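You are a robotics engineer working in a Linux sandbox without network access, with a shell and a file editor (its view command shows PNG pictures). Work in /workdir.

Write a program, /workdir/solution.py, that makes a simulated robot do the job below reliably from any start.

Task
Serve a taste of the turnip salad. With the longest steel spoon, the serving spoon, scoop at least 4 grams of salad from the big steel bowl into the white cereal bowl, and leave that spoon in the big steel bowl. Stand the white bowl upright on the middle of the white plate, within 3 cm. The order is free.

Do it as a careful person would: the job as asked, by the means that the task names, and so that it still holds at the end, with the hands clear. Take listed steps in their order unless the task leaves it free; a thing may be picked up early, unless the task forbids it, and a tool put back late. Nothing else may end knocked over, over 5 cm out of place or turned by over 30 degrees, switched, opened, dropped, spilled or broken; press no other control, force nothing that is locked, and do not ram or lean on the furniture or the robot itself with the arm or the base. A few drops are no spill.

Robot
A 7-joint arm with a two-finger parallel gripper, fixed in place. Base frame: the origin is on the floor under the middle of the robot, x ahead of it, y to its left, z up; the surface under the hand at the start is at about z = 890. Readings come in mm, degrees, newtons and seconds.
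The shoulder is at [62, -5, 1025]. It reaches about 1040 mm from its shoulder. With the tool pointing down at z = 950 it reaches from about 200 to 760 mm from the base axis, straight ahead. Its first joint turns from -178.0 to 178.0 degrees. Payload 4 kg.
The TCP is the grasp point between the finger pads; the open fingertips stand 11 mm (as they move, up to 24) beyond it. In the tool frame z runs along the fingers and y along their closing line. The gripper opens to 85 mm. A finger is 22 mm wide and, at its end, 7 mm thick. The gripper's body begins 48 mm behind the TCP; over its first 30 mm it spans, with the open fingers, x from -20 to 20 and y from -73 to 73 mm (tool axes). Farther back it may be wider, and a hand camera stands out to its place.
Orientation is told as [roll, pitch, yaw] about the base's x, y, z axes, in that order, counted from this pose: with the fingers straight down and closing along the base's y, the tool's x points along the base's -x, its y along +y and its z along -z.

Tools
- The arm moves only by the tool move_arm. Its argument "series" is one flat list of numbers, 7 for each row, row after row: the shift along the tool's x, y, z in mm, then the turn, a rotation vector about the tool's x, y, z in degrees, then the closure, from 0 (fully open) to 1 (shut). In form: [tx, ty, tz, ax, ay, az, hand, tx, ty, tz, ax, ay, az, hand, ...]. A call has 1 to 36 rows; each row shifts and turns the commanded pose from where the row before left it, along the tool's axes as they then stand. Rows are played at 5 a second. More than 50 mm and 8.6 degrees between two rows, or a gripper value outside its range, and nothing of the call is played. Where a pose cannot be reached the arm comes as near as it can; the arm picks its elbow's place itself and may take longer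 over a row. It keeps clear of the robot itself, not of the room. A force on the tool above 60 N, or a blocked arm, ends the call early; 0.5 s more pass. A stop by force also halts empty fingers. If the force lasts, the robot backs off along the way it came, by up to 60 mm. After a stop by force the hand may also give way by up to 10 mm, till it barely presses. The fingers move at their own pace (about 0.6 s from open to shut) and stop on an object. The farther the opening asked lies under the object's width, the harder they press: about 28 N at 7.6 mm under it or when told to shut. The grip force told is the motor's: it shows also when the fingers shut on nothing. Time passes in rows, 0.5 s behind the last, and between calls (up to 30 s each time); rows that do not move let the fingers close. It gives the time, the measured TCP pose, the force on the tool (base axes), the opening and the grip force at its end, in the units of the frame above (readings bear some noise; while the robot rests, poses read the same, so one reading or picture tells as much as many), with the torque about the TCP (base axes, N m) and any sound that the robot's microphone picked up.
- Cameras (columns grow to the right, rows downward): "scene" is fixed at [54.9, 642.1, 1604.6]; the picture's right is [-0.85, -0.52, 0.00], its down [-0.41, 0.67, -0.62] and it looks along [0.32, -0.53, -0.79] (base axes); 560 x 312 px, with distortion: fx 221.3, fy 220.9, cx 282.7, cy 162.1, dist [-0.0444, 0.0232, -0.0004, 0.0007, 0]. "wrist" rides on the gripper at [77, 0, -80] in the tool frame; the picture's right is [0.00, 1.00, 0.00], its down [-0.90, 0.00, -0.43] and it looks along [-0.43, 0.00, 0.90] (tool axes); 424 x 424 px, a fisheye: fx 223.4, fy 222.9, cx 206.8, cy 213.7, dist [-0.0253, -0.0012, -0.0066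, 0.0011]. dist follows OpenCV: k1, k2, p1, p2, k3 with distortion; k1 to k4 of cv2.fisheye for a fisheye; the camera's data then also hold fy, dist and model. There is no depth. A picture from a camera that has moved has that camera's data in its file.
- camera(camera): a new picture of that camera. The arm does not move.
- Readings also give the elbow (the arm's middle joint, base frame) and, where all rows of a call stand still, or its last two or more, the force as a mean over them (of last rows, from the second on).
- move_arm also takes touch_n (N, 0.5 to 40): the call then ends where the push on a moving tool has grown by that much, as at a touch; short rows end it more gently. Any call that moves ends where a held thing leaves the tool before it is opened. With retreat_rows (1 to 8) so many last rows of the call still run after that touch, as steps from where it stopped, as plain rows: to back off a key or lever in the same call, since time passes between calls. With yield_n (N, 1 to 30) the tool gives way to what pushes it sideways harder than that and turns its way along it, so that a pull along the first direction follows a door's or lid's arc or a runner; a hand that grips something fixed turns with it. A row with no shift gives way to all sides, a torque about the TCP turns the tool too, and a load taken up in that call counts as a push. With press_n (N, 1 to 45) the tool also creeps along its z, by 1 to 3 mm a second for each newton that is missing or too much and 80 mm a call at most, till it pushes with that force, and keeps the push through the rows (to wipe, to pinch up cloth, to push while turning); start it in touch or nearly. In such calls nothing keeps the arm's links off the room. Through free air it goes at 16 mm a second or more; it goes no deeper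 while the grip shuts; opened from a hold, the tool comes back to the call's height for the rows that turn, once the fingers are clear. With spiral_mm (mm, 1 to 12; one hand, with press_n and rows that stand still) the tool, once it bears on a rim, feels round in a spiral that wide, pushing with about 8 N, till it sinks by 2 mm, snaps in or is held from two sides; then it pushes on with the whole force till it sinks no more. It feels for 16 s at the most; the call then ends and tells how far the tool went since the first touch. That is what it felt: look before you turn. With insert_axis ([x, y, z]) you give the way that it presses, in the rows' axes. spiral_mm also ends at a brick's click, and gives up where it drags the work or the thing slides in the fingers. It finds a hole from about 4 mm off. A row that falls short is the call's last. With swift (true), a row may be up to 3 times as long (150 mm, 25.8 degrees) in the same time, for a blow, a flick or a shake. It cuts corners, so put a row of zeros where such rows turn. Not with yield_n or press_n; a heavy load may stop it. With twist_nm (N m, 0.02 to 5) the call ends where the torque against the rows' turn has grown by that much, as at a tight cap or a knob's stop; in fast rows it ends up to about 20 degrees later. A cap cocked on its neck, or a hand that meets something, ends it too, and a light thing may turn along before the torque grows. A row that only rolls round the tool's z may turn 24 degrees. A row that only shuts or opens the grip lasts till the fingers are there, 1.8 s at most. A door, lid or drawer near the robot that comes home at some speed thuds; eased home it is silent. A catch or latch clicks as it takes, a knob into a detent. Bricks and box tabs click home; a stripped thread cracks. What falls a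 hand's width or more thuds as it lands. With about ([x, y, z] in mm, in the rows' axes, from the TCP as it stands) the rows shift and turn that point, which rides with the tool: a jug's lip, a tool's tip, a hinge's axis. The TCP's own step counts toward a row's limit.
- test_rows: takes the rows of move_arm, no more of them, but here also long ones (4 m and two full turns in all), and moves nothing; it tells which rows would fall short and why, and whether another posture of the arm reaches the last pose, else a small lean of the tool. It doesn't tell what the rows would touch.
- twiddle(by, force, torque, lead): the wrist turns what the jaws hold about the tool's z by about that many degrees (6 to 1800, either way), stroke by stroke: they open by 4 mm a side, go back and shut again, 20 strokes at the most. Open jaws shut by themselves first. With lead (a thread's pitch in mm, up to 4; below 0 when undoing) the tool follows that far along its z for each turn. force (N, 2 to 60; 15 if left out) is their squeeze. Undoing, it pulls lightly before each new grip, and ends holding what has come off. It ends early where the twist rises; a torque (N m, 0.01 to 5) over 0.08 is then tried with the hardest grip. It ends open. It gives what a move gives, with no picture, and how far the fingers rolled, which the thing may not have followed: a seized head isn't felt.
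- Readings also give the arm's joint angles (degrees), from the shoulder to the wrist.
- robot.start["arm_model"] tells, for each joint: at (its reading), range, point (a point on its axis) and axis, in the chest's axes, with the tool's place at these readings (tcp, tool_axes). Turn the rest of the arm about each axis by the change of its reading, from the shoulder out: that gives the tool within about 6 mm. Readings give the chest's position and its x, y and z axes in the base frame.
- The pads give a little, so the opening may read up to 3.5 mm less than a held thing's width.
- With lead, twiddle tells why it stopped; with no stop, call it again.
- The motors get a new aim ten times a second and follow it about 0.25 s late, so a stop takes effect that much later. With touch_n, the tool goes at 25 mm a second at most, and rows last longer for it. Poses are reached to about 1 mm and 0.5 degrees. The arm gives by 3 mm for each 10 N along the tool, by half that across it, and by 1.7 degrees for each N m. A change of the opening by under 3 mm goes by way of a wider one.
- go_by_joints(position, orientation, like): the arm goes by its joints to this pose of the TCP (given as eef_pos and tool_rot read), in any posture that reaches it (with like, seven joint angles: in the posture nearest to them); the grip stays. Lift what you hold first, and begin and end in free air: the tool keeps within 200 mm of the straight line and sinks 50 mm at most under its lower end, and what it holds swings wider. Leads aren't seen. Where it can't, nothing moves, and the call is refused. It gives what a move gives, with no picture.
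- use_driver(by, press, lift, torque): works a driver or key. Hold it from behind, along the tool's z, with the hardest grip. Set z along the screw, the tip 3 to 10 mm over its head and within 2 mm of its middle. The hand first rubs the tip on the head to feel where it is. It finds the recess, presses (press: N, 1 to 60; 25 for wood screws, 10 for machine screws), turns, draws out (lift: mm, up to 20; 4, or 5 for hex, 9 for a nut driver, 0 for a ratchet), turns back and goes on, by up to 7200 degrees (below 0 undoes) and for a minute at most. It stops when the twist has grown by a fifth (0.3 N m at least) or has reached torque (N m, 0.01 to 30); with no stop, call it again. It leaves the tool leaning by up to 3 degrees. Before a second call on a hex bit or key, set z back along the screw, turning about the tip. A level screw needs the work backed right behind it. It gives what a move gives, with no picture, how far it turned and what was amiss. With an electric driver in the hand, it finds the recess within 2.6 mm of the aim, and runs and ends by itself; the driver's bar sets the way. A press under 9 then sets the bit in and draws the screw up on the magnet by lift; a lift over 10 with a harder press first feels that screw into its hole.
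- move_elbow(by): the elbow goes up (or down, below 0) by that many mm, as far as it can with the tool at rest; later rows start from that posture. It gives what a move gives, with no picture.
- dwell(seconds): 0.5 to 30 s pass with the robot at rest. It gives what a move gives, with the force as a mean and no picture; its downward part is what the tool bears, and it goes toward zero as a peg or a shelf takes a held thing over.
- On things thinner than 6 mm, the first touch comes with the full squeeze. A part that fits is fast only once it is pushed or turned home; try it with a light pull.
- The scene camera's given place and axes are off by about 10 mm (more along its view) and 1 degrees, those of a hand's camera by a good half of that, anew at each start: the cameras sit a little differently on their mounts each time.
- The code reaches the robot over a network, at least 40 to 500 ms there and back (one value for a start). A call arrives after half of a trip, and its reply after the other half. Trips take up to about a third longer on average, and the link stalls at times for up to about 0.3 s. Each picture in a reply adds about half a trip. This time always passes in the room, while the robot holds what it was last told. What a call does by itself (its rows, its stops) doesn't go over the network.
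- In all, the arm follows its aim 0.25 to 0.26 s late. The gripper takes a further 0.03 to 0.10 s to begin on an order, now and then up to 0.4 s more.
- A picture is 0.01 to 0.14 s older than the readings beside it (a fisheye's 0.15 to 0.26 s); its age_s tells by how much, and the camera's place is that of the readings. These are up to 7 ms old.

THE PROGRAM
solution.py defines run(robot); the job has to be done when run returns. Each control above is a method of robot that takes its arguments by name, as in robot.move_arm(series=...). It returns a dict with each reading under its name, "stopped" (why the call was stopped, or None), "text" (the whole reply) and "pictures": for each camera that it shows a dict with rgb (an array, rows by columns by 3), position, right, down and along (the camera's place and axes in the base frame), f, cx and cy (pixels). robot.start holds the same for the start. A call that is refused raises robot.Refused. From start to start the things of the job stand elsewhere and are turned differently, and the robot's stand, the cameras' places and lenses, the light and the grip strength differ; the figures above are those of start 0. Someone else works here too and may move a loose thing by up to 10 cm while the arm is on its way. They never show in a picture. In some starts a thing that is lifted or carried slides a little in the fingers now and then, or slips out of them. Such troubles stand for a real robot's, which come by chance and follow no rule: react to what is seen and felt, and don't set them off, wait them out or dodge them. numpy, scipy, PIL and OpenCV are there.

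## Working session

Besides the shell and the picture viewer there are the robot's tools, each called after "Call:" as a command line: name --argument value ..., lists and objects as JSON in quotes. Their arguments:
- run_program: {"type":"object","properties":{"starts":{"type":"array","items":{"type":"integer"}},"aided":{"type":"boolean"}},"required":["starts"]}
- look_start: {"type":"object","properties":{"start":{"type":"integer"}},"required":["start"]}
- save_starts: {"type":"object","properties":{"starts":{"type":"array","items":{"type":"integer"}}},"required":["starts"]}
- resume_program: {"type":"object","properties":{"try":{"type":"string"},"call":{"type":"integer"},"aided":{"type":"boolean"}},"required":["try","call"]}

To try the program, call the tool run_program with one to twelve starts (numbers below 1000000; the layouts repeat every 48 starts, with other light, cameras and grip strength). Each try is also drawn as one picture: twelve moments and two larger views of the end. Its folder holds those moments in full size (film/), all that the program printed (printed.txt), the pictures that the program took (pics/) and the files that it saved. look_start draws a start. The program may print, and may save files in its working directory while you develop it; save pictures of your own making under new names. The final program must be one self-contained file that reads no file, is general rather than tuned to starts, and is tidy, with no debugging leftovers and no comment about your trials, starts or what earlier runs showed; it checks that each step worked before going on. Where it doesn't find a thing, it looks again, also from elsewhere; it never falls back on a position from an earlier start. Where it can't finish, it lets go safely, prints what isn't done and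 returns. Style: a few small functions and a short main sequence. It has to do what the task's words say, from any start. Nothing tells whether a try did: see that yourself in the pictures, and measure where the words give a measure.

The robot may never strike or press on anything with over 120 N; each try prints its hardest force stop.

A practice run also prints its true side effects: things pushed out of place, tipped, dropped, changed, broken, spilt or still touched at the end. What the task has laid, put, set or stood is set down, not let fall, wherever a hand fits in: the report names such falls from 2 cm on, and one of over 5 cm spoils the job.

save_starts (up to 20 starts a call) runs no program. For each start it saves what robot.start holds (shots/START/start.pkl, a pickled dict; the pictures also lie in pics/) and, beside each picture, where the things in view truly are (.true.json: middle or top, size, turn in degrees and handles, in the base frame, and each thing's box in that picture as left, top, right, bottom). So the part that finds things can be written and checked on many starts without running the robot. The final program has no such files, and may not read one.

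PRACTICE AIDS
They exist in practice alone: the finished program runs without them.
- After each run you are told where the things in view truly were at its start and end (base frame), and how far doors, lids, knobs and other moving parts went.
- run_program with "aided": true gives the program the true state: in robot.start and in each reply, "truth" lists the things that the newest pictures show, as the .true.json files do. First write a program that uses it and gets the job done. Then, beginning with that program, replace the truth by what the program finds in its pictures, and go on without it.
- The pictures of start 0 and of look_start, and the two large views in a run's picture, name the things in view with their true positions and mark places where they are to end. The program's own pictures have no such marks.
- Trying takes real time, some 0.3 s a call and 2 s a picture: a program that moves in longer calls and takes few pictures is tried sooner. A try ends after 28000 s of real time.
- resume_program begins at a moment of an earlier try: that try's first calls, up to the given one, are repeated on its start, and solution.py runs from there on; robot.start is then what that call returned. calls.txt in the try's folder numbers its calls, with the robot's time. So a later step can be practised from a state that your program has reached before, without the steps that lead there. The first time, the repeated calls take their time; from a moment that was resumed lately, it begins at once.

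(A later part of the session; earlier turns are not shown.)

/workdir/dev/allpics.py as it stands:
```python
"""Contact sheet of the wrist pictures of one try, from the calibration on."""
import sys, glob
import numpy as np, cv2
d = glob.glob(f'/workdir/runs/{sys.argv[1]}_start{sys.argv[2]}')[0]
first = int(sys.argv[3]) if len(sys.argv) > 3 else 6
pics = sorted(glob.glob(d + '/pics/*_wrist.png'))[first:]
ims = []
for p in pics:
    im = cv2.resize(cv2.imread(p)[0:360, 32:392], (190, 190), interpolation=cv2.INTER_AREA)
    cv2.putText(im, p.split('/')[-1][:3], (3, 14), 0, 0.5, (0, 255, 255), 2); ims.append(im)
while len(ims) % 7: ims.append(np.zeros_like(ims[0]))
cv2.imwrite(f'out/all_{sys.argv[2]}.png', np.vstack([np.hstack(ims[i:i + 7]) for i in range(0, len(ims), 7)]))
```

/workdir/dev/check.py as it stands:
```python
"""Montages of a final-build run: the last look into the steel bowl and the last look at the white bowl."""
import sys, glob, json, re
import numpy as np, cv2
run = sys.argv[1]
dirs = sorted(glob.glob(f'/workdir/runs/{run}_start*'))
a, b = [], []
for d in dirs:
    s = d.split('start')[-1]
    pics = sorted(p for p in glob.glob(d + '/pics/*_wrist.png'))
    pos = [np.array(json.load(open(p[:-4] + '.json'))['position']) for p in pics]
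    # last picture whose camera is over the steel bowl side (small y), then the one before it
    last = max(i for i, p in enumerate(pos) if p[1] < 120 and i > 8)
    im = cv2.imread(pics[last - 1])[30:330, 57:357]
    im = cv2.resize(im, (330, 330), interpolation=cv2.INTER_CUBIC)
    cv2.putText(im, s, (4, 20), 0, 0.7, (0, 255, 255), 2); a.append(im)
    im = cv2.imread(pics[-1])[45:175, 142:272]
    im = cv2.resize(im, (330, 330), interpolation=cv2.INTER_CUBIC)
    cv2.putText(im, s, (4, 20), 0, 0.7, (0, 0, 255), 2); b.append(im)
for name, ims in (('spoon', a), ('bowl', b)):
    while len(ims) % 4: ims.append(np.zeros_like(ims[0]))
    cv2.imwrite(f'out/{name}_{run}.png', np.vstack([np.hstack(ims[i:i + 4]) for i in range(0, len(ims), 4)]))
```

View /workdir/dev/out/all_341.png

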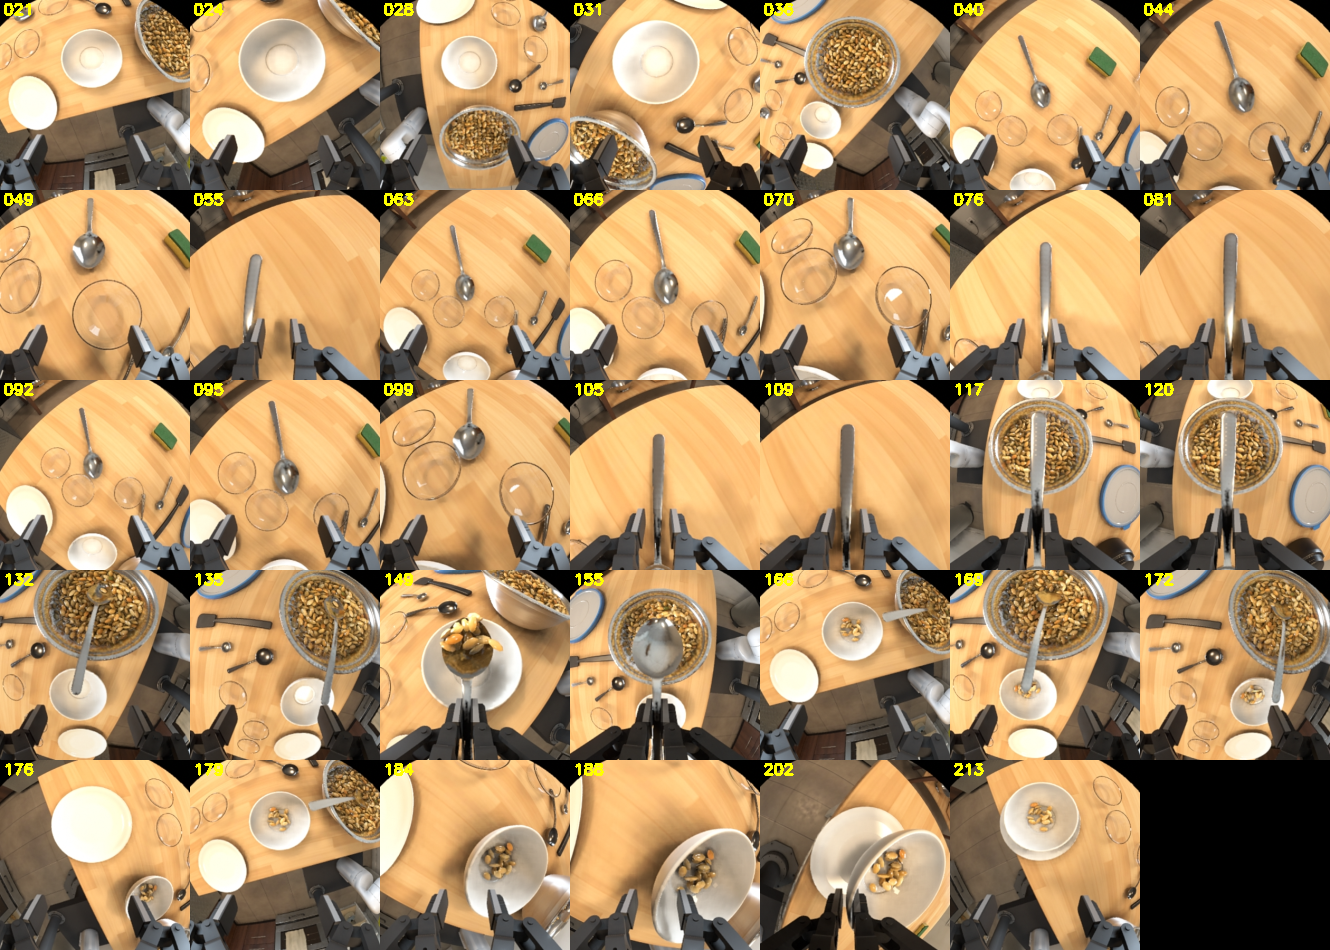

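View /workdir/dev/out/all_348.png

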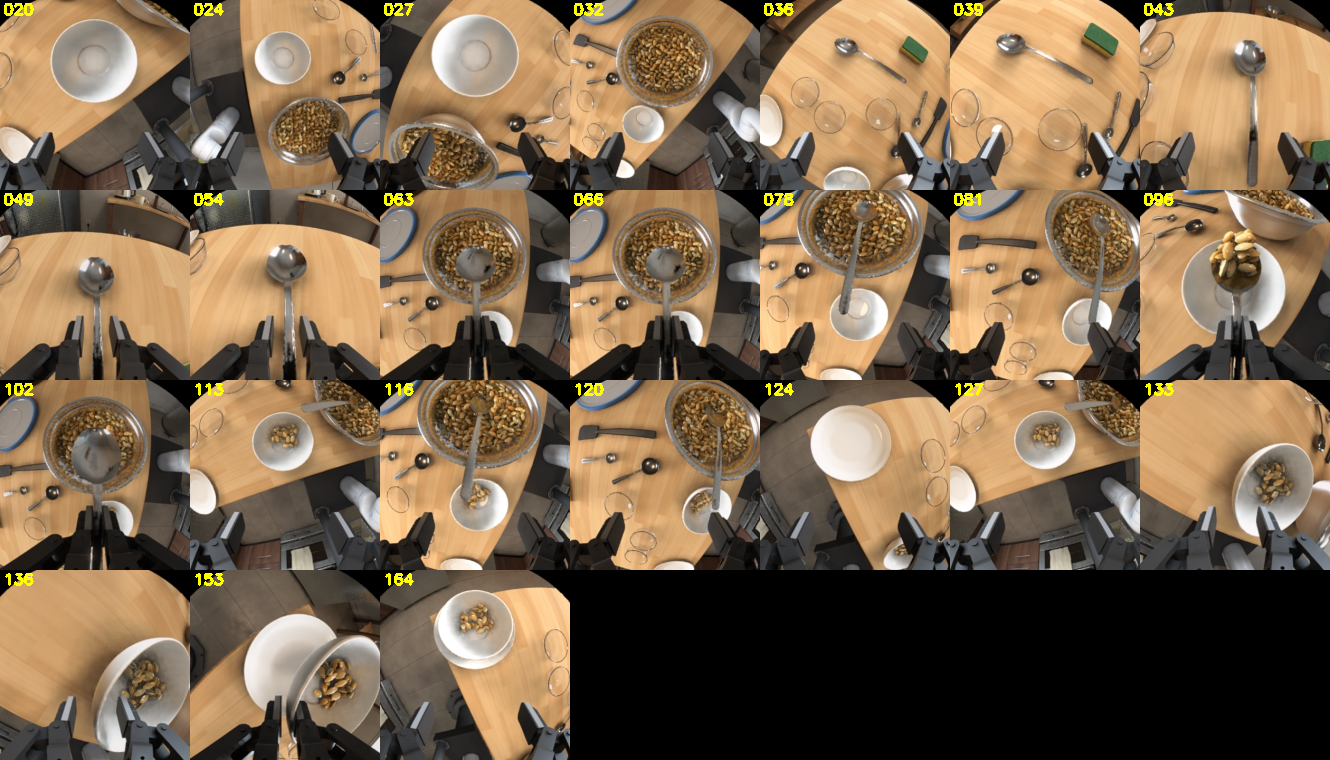

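View /workdir/dev/out/all_342.png

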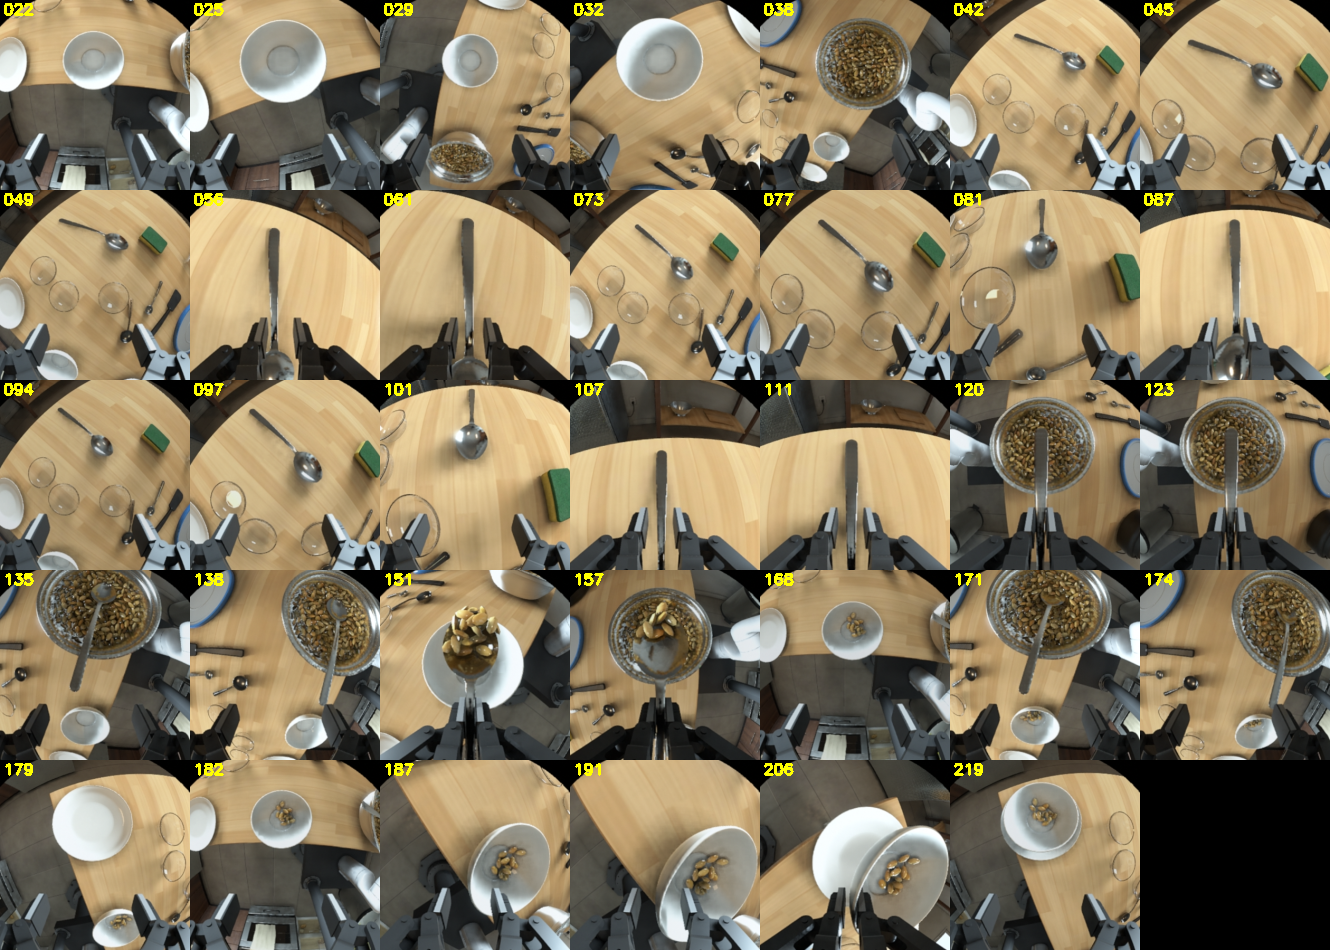

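View /workdir/dev/out/all_343.png

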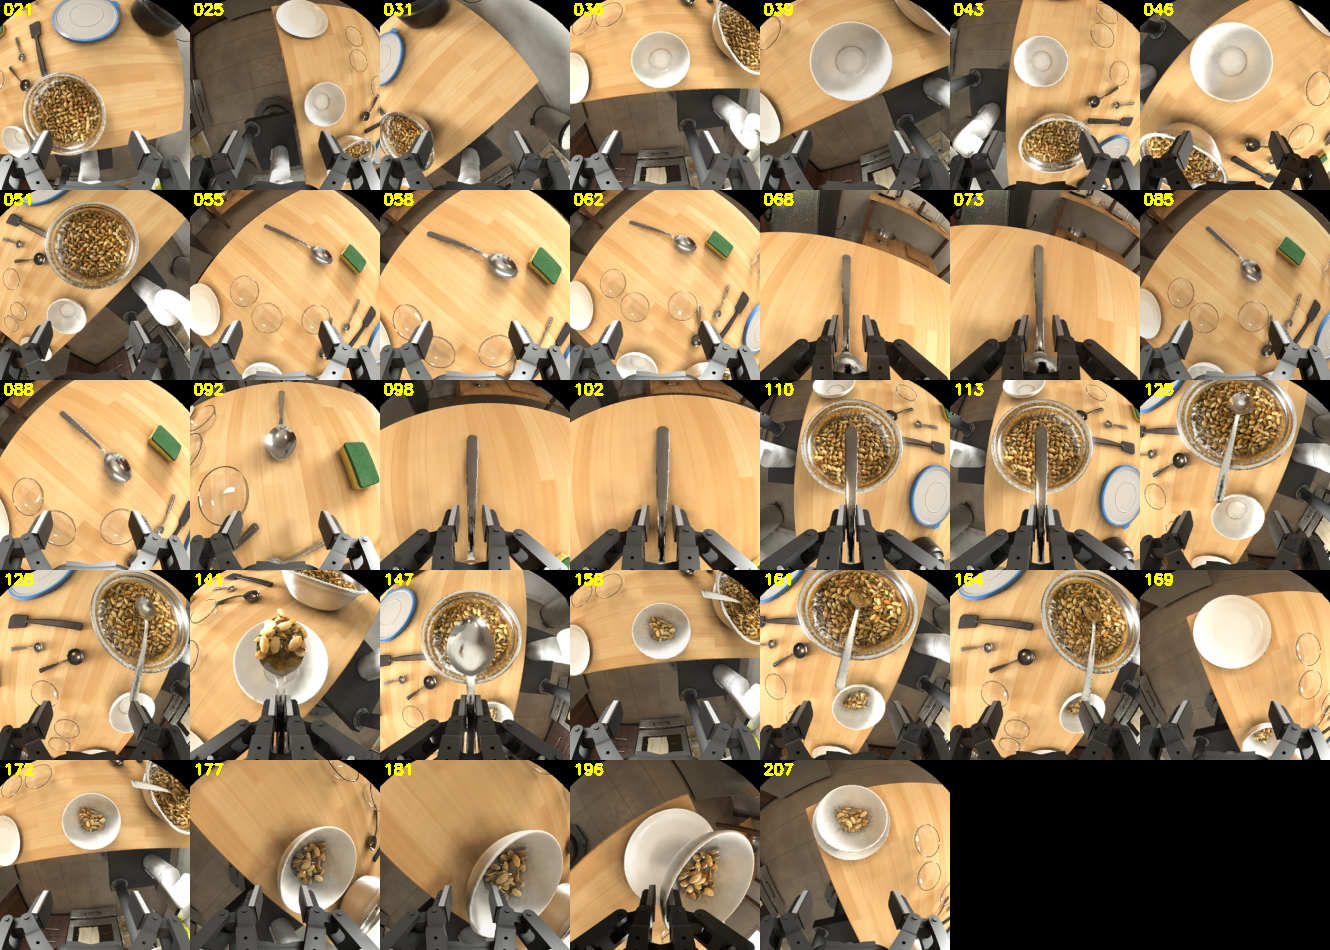

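View /workdir/dev/out/all_344.png

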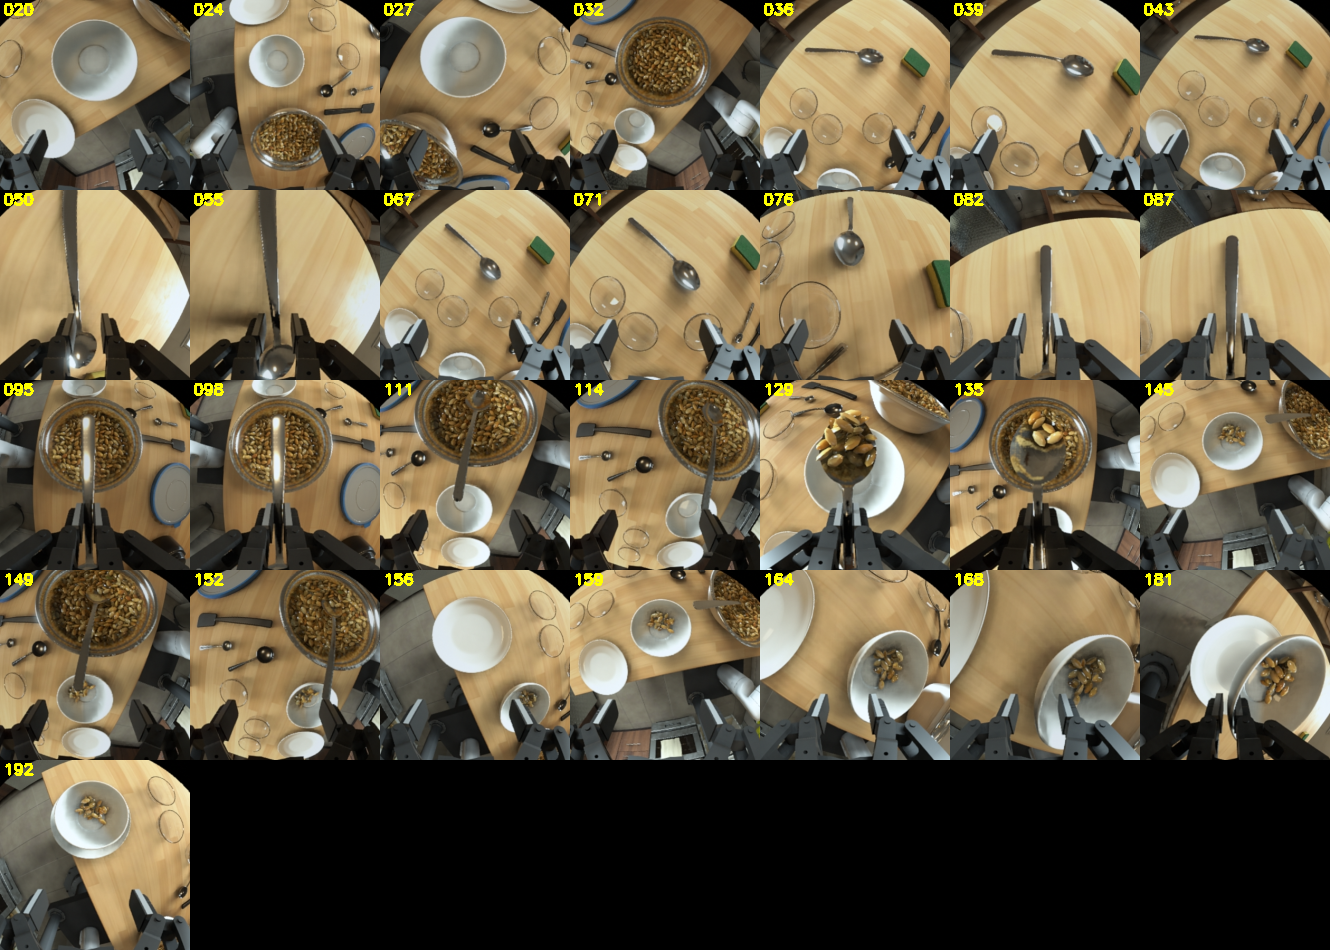

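View /workdir/dev/out/all_347.png

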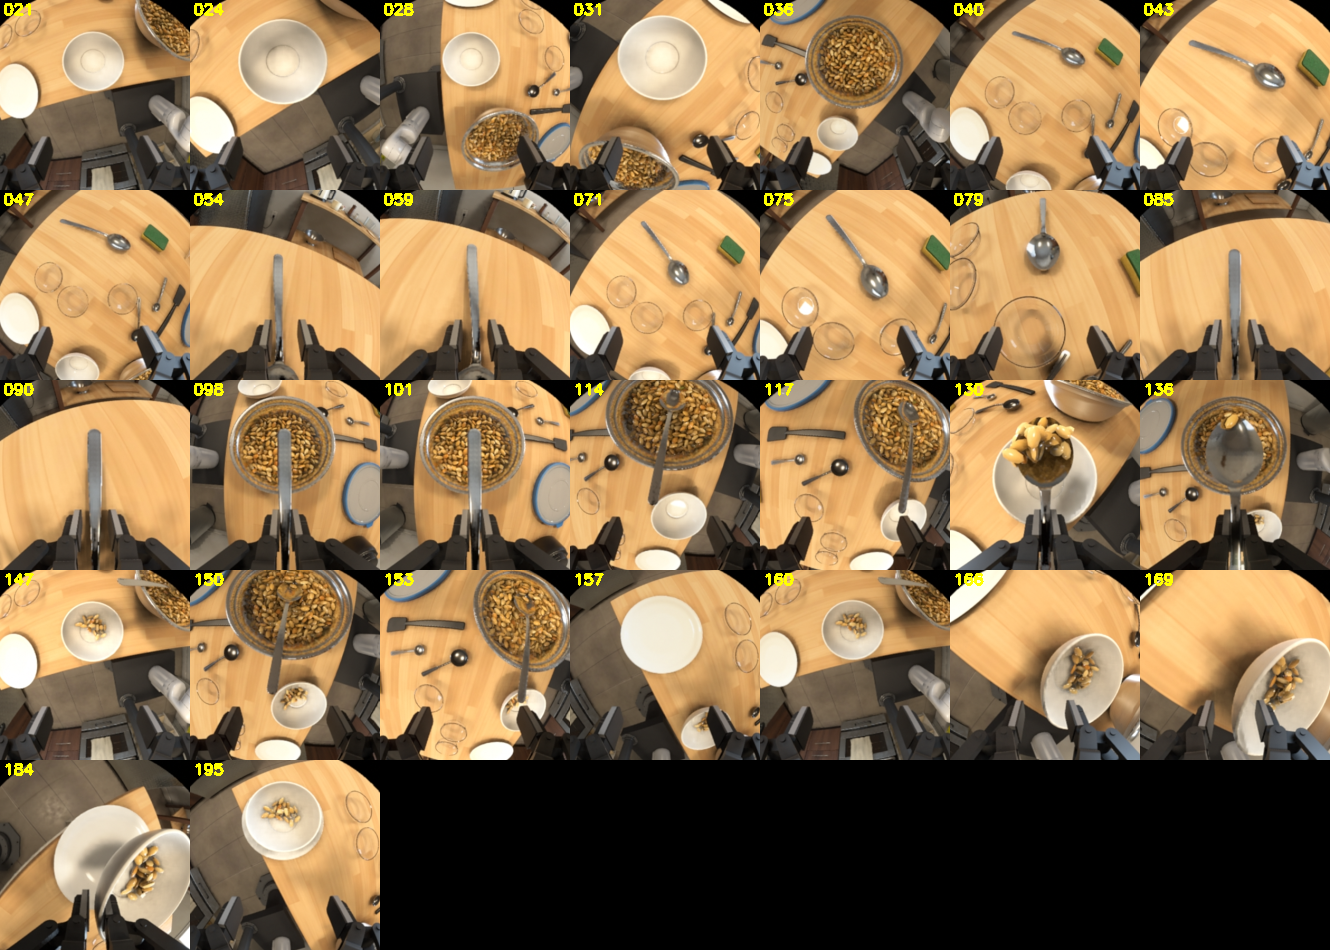

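View /workdir/dev/out/all_349.png

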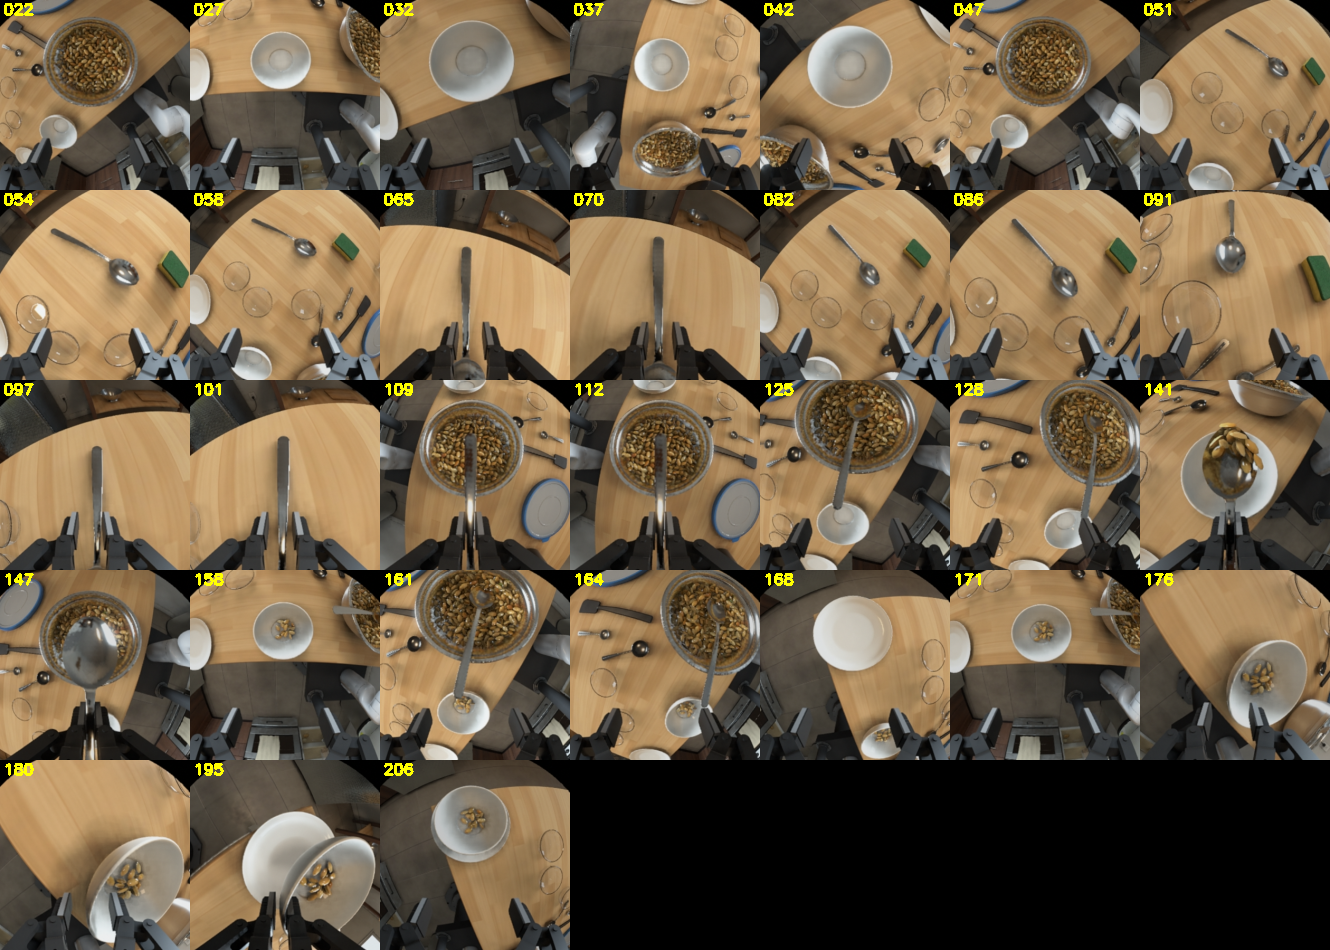

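View /workdir/dev/out/all_350.png

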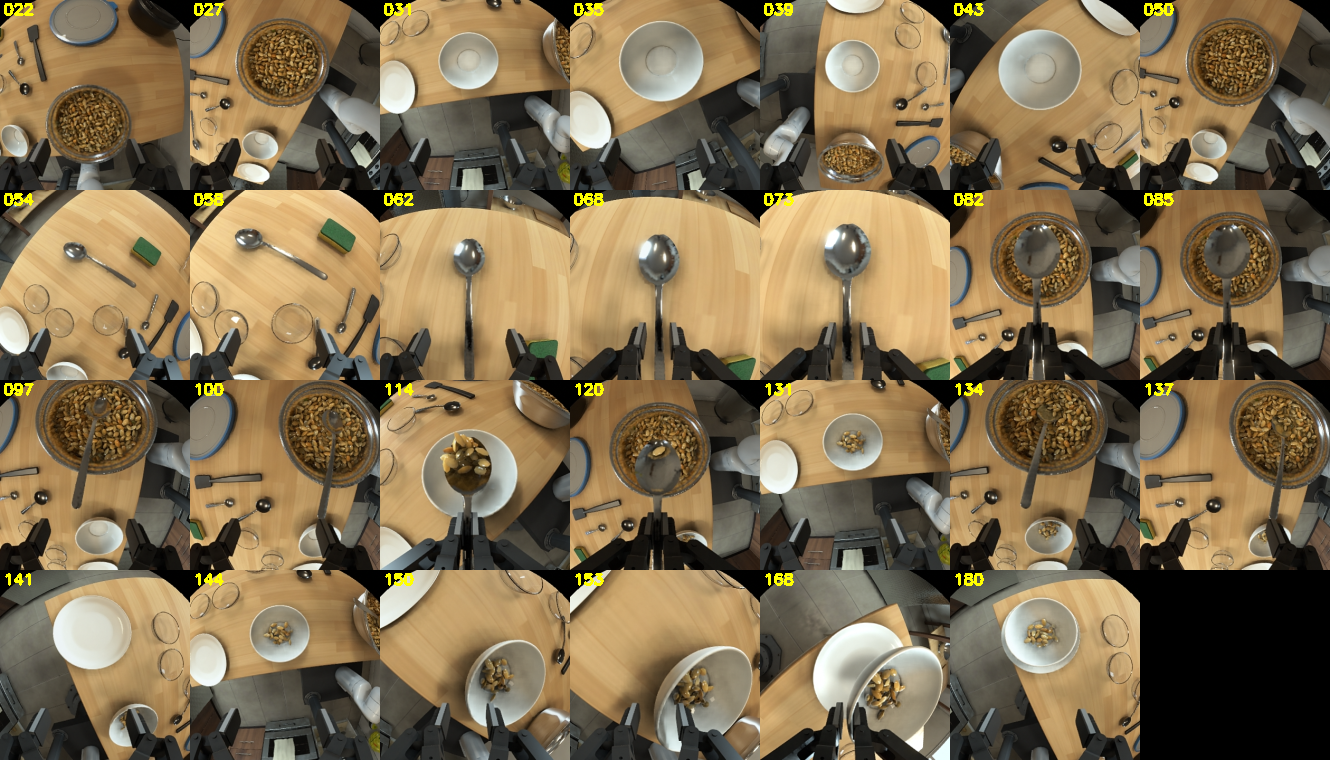

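View /workdir/dev/out/all_346.png

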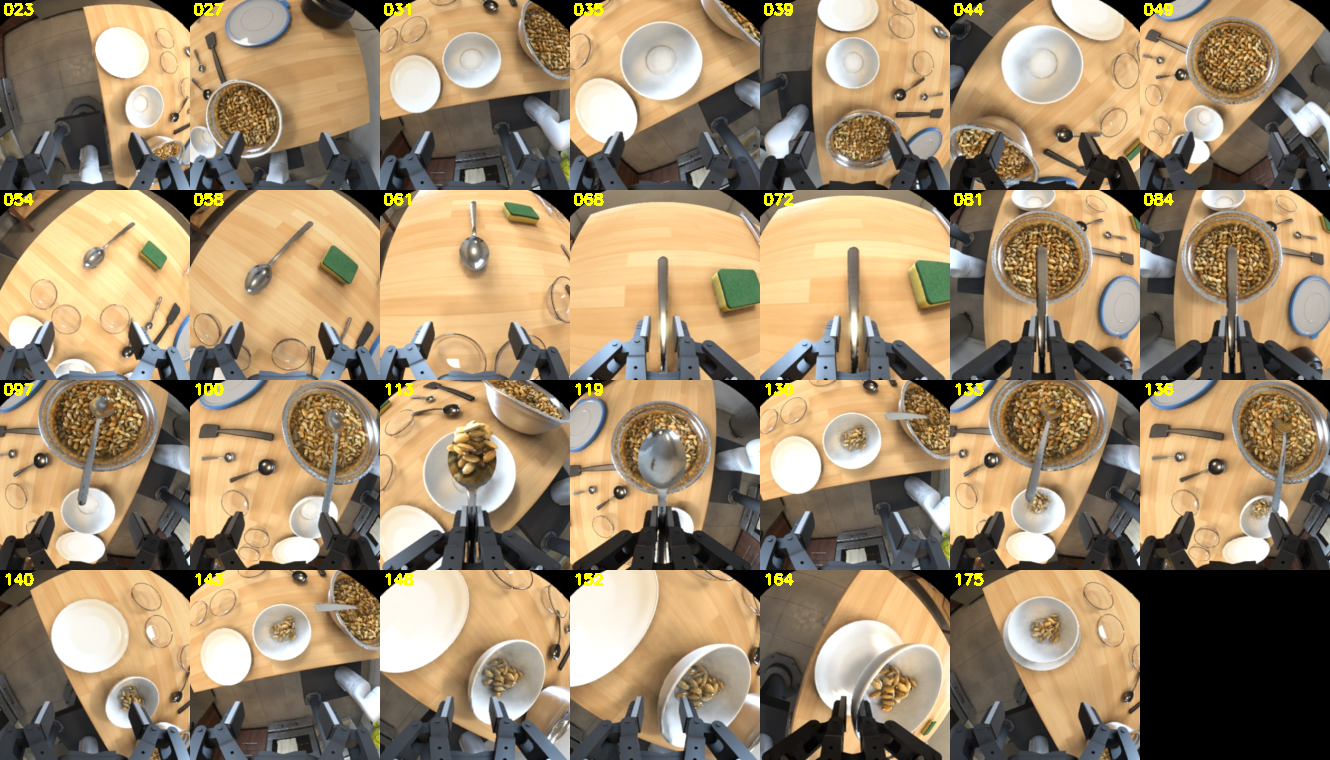

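Call:
run_program --starts '[352,353,354,355,356,357,358,359,360,361,362,363]' --aided false

```text
start 352: the program ran to its end; ended at 286 s after 142 calls; force stops 0; side effects: none; picture: runs/027_start352/film.png
truly, at the start (base frame, mm): serving spoon middle [734.0, 505.0, 901.0], turned -180.0 degrees; steel salad bowl middle [368.0, 28.0, 953.0], turned 90.0 degrees; cereal bowl middle [251.0, 263.0, 924.0], turned -64.0 degrees; side plate middle [290.0, 540.0, 900.0], turned 90.0 degrees; small glass prep bowl middle [453.0, 420.0, 913.0], turned 90.0 degrees; small glass prep bowl middle [464.0, 523.0, 913.0], turned 130.0 degrees; measuring tablespoon middle [532.0, 213.0, 900.0], turned 38.0 degrees; small glass prep bowl middle [549.0, 311.0, 913.0], turned 170.0 degrees
truly, at the end (base frame, mm): serving spoon middle [363.0, 84.0, 976.0], turned -84.0 degrees; steel salad bowl middle [368.0, 28.0, 953.0], turned 90.0 degrees; cereal bowl middle [293.0, 542.0, 930.0], turned 25.0 degrees; side plate middle [290.0, 540.0, 900.0], turned 90.0 degrees; small glass prep bowl middle [453.0, 420.0, 913.0], turned 90.0 degrees; small glass prep bowl middle [464.0, 523.0, 913.0], turned 130.0 degrees; small glass prep bowl middle [549.0, 311.0, 913.0], turned 170.0 degrees; measuring tablespoon middle [532.0, 213.0, 900.0], turned 38.0 degrees
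truly, parts that move: processor spindle turns from 0 (shut) to 360 (open) degrees: 0 at the start, 0 to 0 on the way, 0 at the end

start 353: the program ran to its end; ended at 309 s after 154 calls; force stops 0; side effects: none; picture: runs/027_start353/film.png
truly, at the start (base frame, mm): serving spoon middle [670.0, 480.0, 901.0], turned 98.0 degrees; steel salad bowl middle [312.0, 20.0, 953.0], turned 98.0 degrees; cereal bowl middle [287.0, 292.0, 924.0], turned -89.0 degrees; side plate middle [268.0, 545.0, 900.0], turned 8.0 degrees; measuring tablespoon middle [532.0, 263.0, 900.0], turned 38.0 degrees; small glass prep bowl middle [549.0, 361.0, 913.0], turned 170.0 degrees; black spatula middle [628.0, 158.0, 896.0], turned 6.0 degrees; small glass prep bowl middle [453.0, 470.0, 913.0], turned 90.0 degrees; measuring teaspoon middle [659.0, 248.0, 897.0], turned 15.0 degrees
truly, at the end (base frame, mm): steel salad bowl middle [312.0, 20.0, 953.0], turned 98.0 degrees; cereal bowl middle [266.0, 545.0, 930.0], turned 4.0 degrees; side plate middle [268.0, 545.0, 900.0], turned 8.0 degrees; small glass prep bowl middle [453.0, 470.0, 913.0], turned 90.0 degrees; small glass prep bowl middle [464.0, 573.0, 913.0], turned 130.0 degrees; small glass prep bowl middle [549.0, 361.0, 913.0], turned 170.0 degrees; measuring tablespoon middle [532.0, 263.0, 900.0], turned 38.0 degrees

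start 354: the program ran to its end; ended at 289 s after 151 calls; force stops 0; side effects: none; picture: runs/027_start354/film.png
truly, at the start (base frame, mm): serving spoon middle [688.0, 506.0, 901.0], turned 1.0 degrees; steel salad bowl middle [368.0, 28.0, 953.0], turned 90.0 degrees; cereal bowl middle [312.0, 249.0, 924.0], turned 80.0 degrees; side plate middle [270.0, 484.0, 900.0], turned 6.0 degrees; measuring tablespoon middle [532.0, 213.0, 900.0], turned 38.0 degrees; black spatula middle [628.0, 108.0, 896.0], turned 6.0 degrees; measuring teaspoon middle [659.0, 198.0, 897.0], turned 15.0 degrees; small glass prep bowl middle [549.0, 311.0, 913.0], turned 170.0 degrees
truly, at the end (base frame, mm): serving spoon middle [363.0, 89.0, 984.0], turned -84.0 degrees; steel salad bowl middle [368.0, 28.0, 953.0], turned 90.0 degrees; cereal bowl middle [273.0, 487.0, 930.0], turned 159.0 degrees; side plate middle [270.0, 484.0, 900.0], turned 6.0 degrees; small glass prep bowl middle [453.0, 420.0, 913.0], turned 90.0 degrees; small glass prep bowl middle [464.0, 523.0, 913.0], turned 130.0 degrees; small glass prep bowl middle [549.0, 311.0, 913.0], turned 170.0 degrees; measuring tablespoon middle [532.0, 213.0, 900.0], turned 38.0 degrees
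truly, parts that move: processor spindle turns from 0 (shut) to 360 (open) degrees: 0 at the start, 0 to 0 on the way, 0 at the end

start 355: the program ran to its end; ended at 61 s after 24 calls; force stops 0; side effects: none; picture: runs/027_start355/film.png
truly, at the start (base frame, mm): serving spoon middle [670.0, 480.0, 901.0], turned 98.0 degrees; steel salad bowl middle [349.0, -6.0, 953.0], turned 178.0 degrees; cereal bowl middle [282.0, 309.0, 924.0], turned -30.0 degrees; side plate middle [290.0, 590.0, 900.0], turned 90.0 degrees; measuring tablespoon middle [532.0, 263.0, 900.0], turned 38.0 degrees; black spatula middle [628.0, 158.0, 896.0], turned 6.0 degrees
truly, at the end (base frame, mm): serving spoon middle [670.0, 480.0, 901.0], turned 98.0 degrees; steel salad bowl middle [349.0, -6.0, 953.0], turned 178.0 degrees; cereal bowl middle [282.0, 309.0, 924.0], turned -30.0 degrees; side plate middle [290.0, 590.0, 900.0], turned 90.0 degrees
truly, parts that move: processor spindle turns from 0 (shut) to 360 (open) degrees: 0 at the start, 0 to 0 on the way, 0 at the end
Nothing is done: the steel bowl is not to be found.

start 356: the program ran to its end; ended at 303 s after 138 calls; force stops 0; side effects: none; picture: runs/027_start356/film.png
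truly, at the start (base frame, mm): serving spoon middle [670.0, 480.0, 901.0], turned 98.0 degrees; steel salad bowl middle [368.0, 78.0, 953.0], turned 90.0 degrees; cereal bowl middle [248.0, 315.0, 924.0], turned 120.0 degrees; side plate middle [290.0, 590.0, 900.0], turned 90.0 degrees
truly, at the end (base frame, mm): serving spoon middle [355.0, 132.0, 992.0], turned -74.0 degrees; steel salad bowl middle [368.0, 78.0, 953.0], turned 90.0 degrees; cereal bowl middle [294.0, 593.0, 930.0], turned -151.0 degrees; side plate middle [290.0, 590.0, 900.0], turned 90.0 degrees; small glass prep bowl middle [453.0, 470.0, 913.0], turned 90.0 degrees; small glass prep bowl middle [464.0, 573.0, 913.0], turned 130.0 degrees; small glass prep bowl middle [549.0, 361.0, 913.0], turned 170.0 degrees; measuring tablespoon middle [532.0, 263.0, 900.0], turned 38.0 degrees
truly, parts that move: processor spindle turns from 0 (shut) to 360 (open) degrees: 0 at the start, 0 to 0 on the way, 0 at the end

start 357: the program ran to its end; ended at 310 s after 151 calls; force stops 0; side effects: none; picture: runs/027_start357/film.png
truly, at the start (base frame, mm): serving spoon middle [700.0, 547.0, 901.0], turned -160.0 degrees; steel salad bowl middle [368.0, 78.0, 953.0], turned 90.0 degrees; cereal bowl middle [275.0, 309.0, 924.0], turned -158.0 degrees; side plate middle [251.0, 544.0, 900.0], turned 174.0 degrees; measuring tablespoon middle [532.0, 263.0, 900.0], turned 38.0 degrees; small glass prep bowl middle [549.0, 361.0, 913.0], turned 170.0 degrees
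truly, at the end (base frame, mm): serving spoon middle [357.0, 127.0, 985.0], turned -74.0 degrees; steel salad bowl middle [368.0, 78.0, 953.0], turned 90.0 degrees; cereal bowl middle [254.0, 549.0, 930.0], turned -72.0 degrees; side plate middle [251.0, 544.0, 900.0], turned 174.0 degrees; small glass prep bowl middle [453.0, 470.0, 913.0], turned 90.0 degrees; small glass prep bowl middle [464.0, 573.0, 913.0], turned 130.0 degrees; small glass prep bowl middle [549.0, 361.0, 913.0], turned 170.0 degrees; measuring tablespoon middle [532.0, 263.0, 900.0], turned 38.0 degrees
truly, parts that move: processor spindle turns from 0 (shut) to 360 (open) degrees: 0 at the start, 0 to 0 on the way, 0 at the end

start 358: the program ran to its end; ended at 267 s after 134 calls; force stops 0; side effects: none; picture: runs/027_start358/film.png
truly, at the start (base frame, mm): serving spoon middle [527.0, 569.0, 901.0], turned 52.0 degrees; steel salad bowl middle [594.0, -3.0, 953.0], turned 135.0 degrees; cereal bowl middle [389.0, 134.0, 924.0], turned 135.0 degrees; side plate middle [97.0, 359.0, 900.0], turned -129.0 degrees; small glass prep bowl middle [377.0, 334.0, 913.0], turned 135.0 degrees; small glass prep bowl middle [522.0, 325.0, 913.0], turned -145.0 degrees; measuring tablespoon middle [579.0, 244.0, 900.0], turned 83.0 degrees; small glass prep bowl middle [312.0, 415.0, 913.0], turned 175.0 degrees; measuring teaspoon middle [679.0, 323.0, 897.0], turned 60.0 degrees
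truly, at the end (base frame, mm): serving spoon middle [594.0, 48.0, 986.0], turned -90.0 degrees; steel salad bowl middle [594.0, -3.0, 953.0], turned 135.0 degrees; cereal bowl middle [100.0, 354.0, 930.0], turned -162.0 degrees; side plate middle [97.0, 359.0, 900.0], turned -128.0 degrees; small glass prep bowl middle [312.0, 415.0, 913.0], turned 175.0 degrees; small glass prep bowl middle [377.0, 334.0, 913.0], turned 135.0 degrees

start 359: the program ran to its end; ended at 338 s after 184 calls; force stops 0; side effects: none; picture: runs/027_start359/film.png
truly, at the start (base frame, mm): serving spoon middle [670.0, 430.0, 901.0], turned 98.0 degrees; steel salad bowl middle [368.0, 28.0, 953.0], turned 90.0 degrees; cereal bowl middle [266.0, 288.0, 924.0], turned 102.0 degrees; side plate middle [290.0, 540.0, 900.0], turned 90.0 degrees; measuring tablespoon middle [532.0, 213.0, 900.0], turned 38.0 degrees; small glass prep bowl middle [549.0, 311.0, 913.0], turned 170.0 degrees; black spatula middle [628.0, 108.0, 896.0], turned 6.0 degrees
truly, at the end (base frame, mm): serving spoon middle [360.0, 81.0, 988.0], turned -84.0 degrees; steel salad bowl middle [368.0, 28.0, 953.0], turned 90.0 degrees; cereal bowl middle [293.0, 540.0, 930.0], turned -168.0 degrees; side plate middle [290.0, 540.0, 900.0], turned 90.0 degrees; small glass prep bowl middle [453.0, 420.0, 913.0], turned 90.0 degrees; small glass prep bowl middle [464.0, 523.0, 913.0], turned 130.0 degrees; small glass prep bowl middle [549.0, 311.0, 913.0], turned 170.0 degrees; measuring tablespoon middle [532.0, 213.0, 900.0], turned 38.0 degrees

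start 360: the program ran to its end; ended at 288 s after 146 calls; force stops 0; side effects: none; picture: runs/027_start360/film.png
truly, at the start (base frame, mm): serving spoon middle [662.0, 552.0, 901.0], turned -97.0 degrees; steel salad bowl middle [339.0, -71.0, 953.0], turned -97.0 degrees; cereal bowl middle [280.0, 282.0, 924.0], turned 96.0 degrees; side plate middle [290.0, 540.0, 900.0], turned 90.0 degrees; small glass prep bowl middle [453.0, 420.0, 913.0], turned 90.0 degrees; small glass prep bowl middle [464.0, 523.0, 913.0], turned 130.0 degrees
truly, at the end (base frame, mm): serving spoon middle [353.0, -18.0, 986.0], turned -104.0 degrees; steel salad bowl middle [339.0, -71.0, 953.0], turned -97.0 degrees; cereal bowl middle [293.0, 542.0, 930.0], turned -174.0 degrees; side plate middle [290.0, 540.0, 900.0], turned 90.0 degrees; small glass prep bowl middle [453.0, 420.0, 913.0], turned 90.0 degrees; small glass prep bowl middle [464.0, 523.0, 913.0], turned 130.0 degrees; small glass prep bowl middle [549.0, 311.0, 913.0], turned 170.0 degrees; measuring tablespoon middle [532.0, 213.0, 900.0], turned 38.0 degrees

start 361: the program ran to its end; ended at 335 s after 190 calls; force stops 0; side effects: none; picture: runs/027_start361/film.png
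truly, at the start (base frame, mm): serving spoon middle [796.0, 512.0, 901.0], turned -171.0 degrees; steel salad bowl middle [368.0, 28.0, 953.0], turned 90.0 degrees; cereal bowl middle [288.0, 276.0, 924.0], turned 97.0 degrees; side plate middle [290.0, 540.0, 900.0], turned 90.0 degrees; small glass prep bowl middle [453.0, 420.0, 913.0], turned 90.0 degrees
truly, at the end (base frame, mm): serving spoon middle [362.0, 83.0, 986.0], turned -84.0 degrees; steel salad bowl middle [368.0, 28.0, 953.0], turned 90.0 degrees; cereal bowl middle [295.0, 542.0, 930.0], turned -175.0 degrees; side plate middle [290.0, 540.0, 900.0], turned 90.0 degrees; small glass prep bowl middle [453.0, 420.0, 913.0], turned 90.0 degrees; small glass prep bowl middle [464.0, 523.0, 913.0], turned 130.0 degrees; small glass prep bowl middle [549.0, 311.0, 913.0], turned 170.0 degrees; measuring tablespoon middle [532.0, 213.0, 900.0], turned 38.0 degrees

start 362: the program ran to its end; ended at 296 s after 146 calls; force stops 0; side effects: none; picture: runs/027_start362/film.png
truly, at the start (base frame, mm): serving spoon middle [690.0, 448.0, 901.0], turned 176.0 degrees; steel salad bowl middle [302.0, -33.0, 953.0], turned -85.0 degrees; cereal bowl middle [244.0, 216.0, 924.0], turned 120.0 degrees; side plate middle [290.0, 490.0, 900.0], turned 90.0 degrees; small glass prep bowl middle [453.0, 370.0, 913.0], turned 90.0 degrees; small glass prep bowl middle [464.0, 473.0, 913.0], turned 130.0 degrees; small glass prep bowl middle [549.0, 261.0, 913.0], turned 170.0 degrees; measuring tablespoon middle [532.0, 163.0, 900.0], turned 38.0 degrees
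truly, at the end (base frame, mm): serving spoon middle [308.0, 21.0, 987.0], turned -98.0 degrees; steel salad bowl middle [302.0, -33.0, 953.0], turned -85.0 degrees; cereal bowl middle [289.0, 491.0, 930.0], turned -169.0 degrees; side plate middle [290.0, 490.0, 900.0], turned 90.0 degrees; small glass prep bowl middle [453.0, 370.0, 913.0], turned 90.0 degrees; small glass prep bowl middle [464.0, 473.0, 913.0], turned 130.0 degrees; small glass prep bowl middle [549.0, 261.0, 913.0], turned 170.0 degrees; measuring tablespoon middle [532.0, 163.0, 900.0], turned 38.0 degrees
truly, parts that move: processor spindle turns from 0 (shut) to 360 (open) degrees: 0 at the start, 0 to 0 on the way, 0 at the end

start 363: the program ran to its end; ended at 292 s after 161 calls; force stops 0; side effects: none; picture: runs/027_start363/film.png
truly, at the start (base frame, mm): serving spoon middle [767.0, 506.0, 901.0], turned -157.0 degrees; steel salad bowl middle [368.0, 28.0, 953.0], turned 90.0 degrees; cereal bowl middle [320.0, 270.0, 924.0], turned 90.0 degrees; side plate middle [263.0, 490.0, 900.0], turned 82.0 degrees
truly, at the end (base frame, mm): serving spoon middle [367.0, 94.0, 987.0], turned -78.0 degrees; steel salad bowl middle [368.0, 28.0, 953.0], turned 90.0 degrees; cereal bowl middle [265.0, 489.0, 930.0], turned 164.0 degrees; side plate middle [263.0, 490.0, 900.0], turned 82.0 degrees; small glass prep bowl middle [453.0, 420.0, 913.0], turned 90.0 degrees; small glass prep bowl middle [464.0, 523.0, 913.0], turned 130.0 degrees; small glass prep bowl middle [549.0, 311.0, 913.0], turned 170.0 degrees; measuring tablespoon middle [532.0, 213.0, 900.0], turned 38.0 degrees
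truly, parts that move: processor spindle turns from 0 (shut) to 360 (open) degrees: 0 at the start, 0 to 0 on the way, 0 at the end
Serving the salad is not done: the serving spoon is not to be found.
```

```bash
cd /workdir/dev; python allpics.py 027 355 0; python allpics.py 027 363 0; python check.py 027 2>&1 | tail -1; cat ../runs/027_start355/calls.txt | tr '\n' ';'; ls ../runs/027_start355/pics | grep png | tr '\n' ' '
```

```text
ValueError: max() iterable argument is empty
1 8.3 s go_by_joints;2 9.2 s move_arm;3 10.2 s move_arm;4 10.4 s camera;5 15.2 s move_arm;6 16.1 s move_arm;7 16.4 s camera;8 20.5 s move_arm;9 21.4 s move_arm;10 21.7 s camera;11 26.9 s move_arm;12 27.8 s move_arm;13 28.1 s camera;14 33.5 s move_arm;15 34.5 s move_arm;16 34.7 s camera;17 43.0 s move_arm;18 44.0 s move_arm;19 44.1 s camera;20 52.5 s move_arm;21 58.1 s move_arm;22 60.0 s move_elbow;23 61.0 s move_arm;24 61.2 s camera;000_scene.png 000_wrist.png 005_wrist.png 009_wrist.png 013_wrist.png 017_wrist.png 021_wrist.png 025_wrist.png 032_wrist.png 
```

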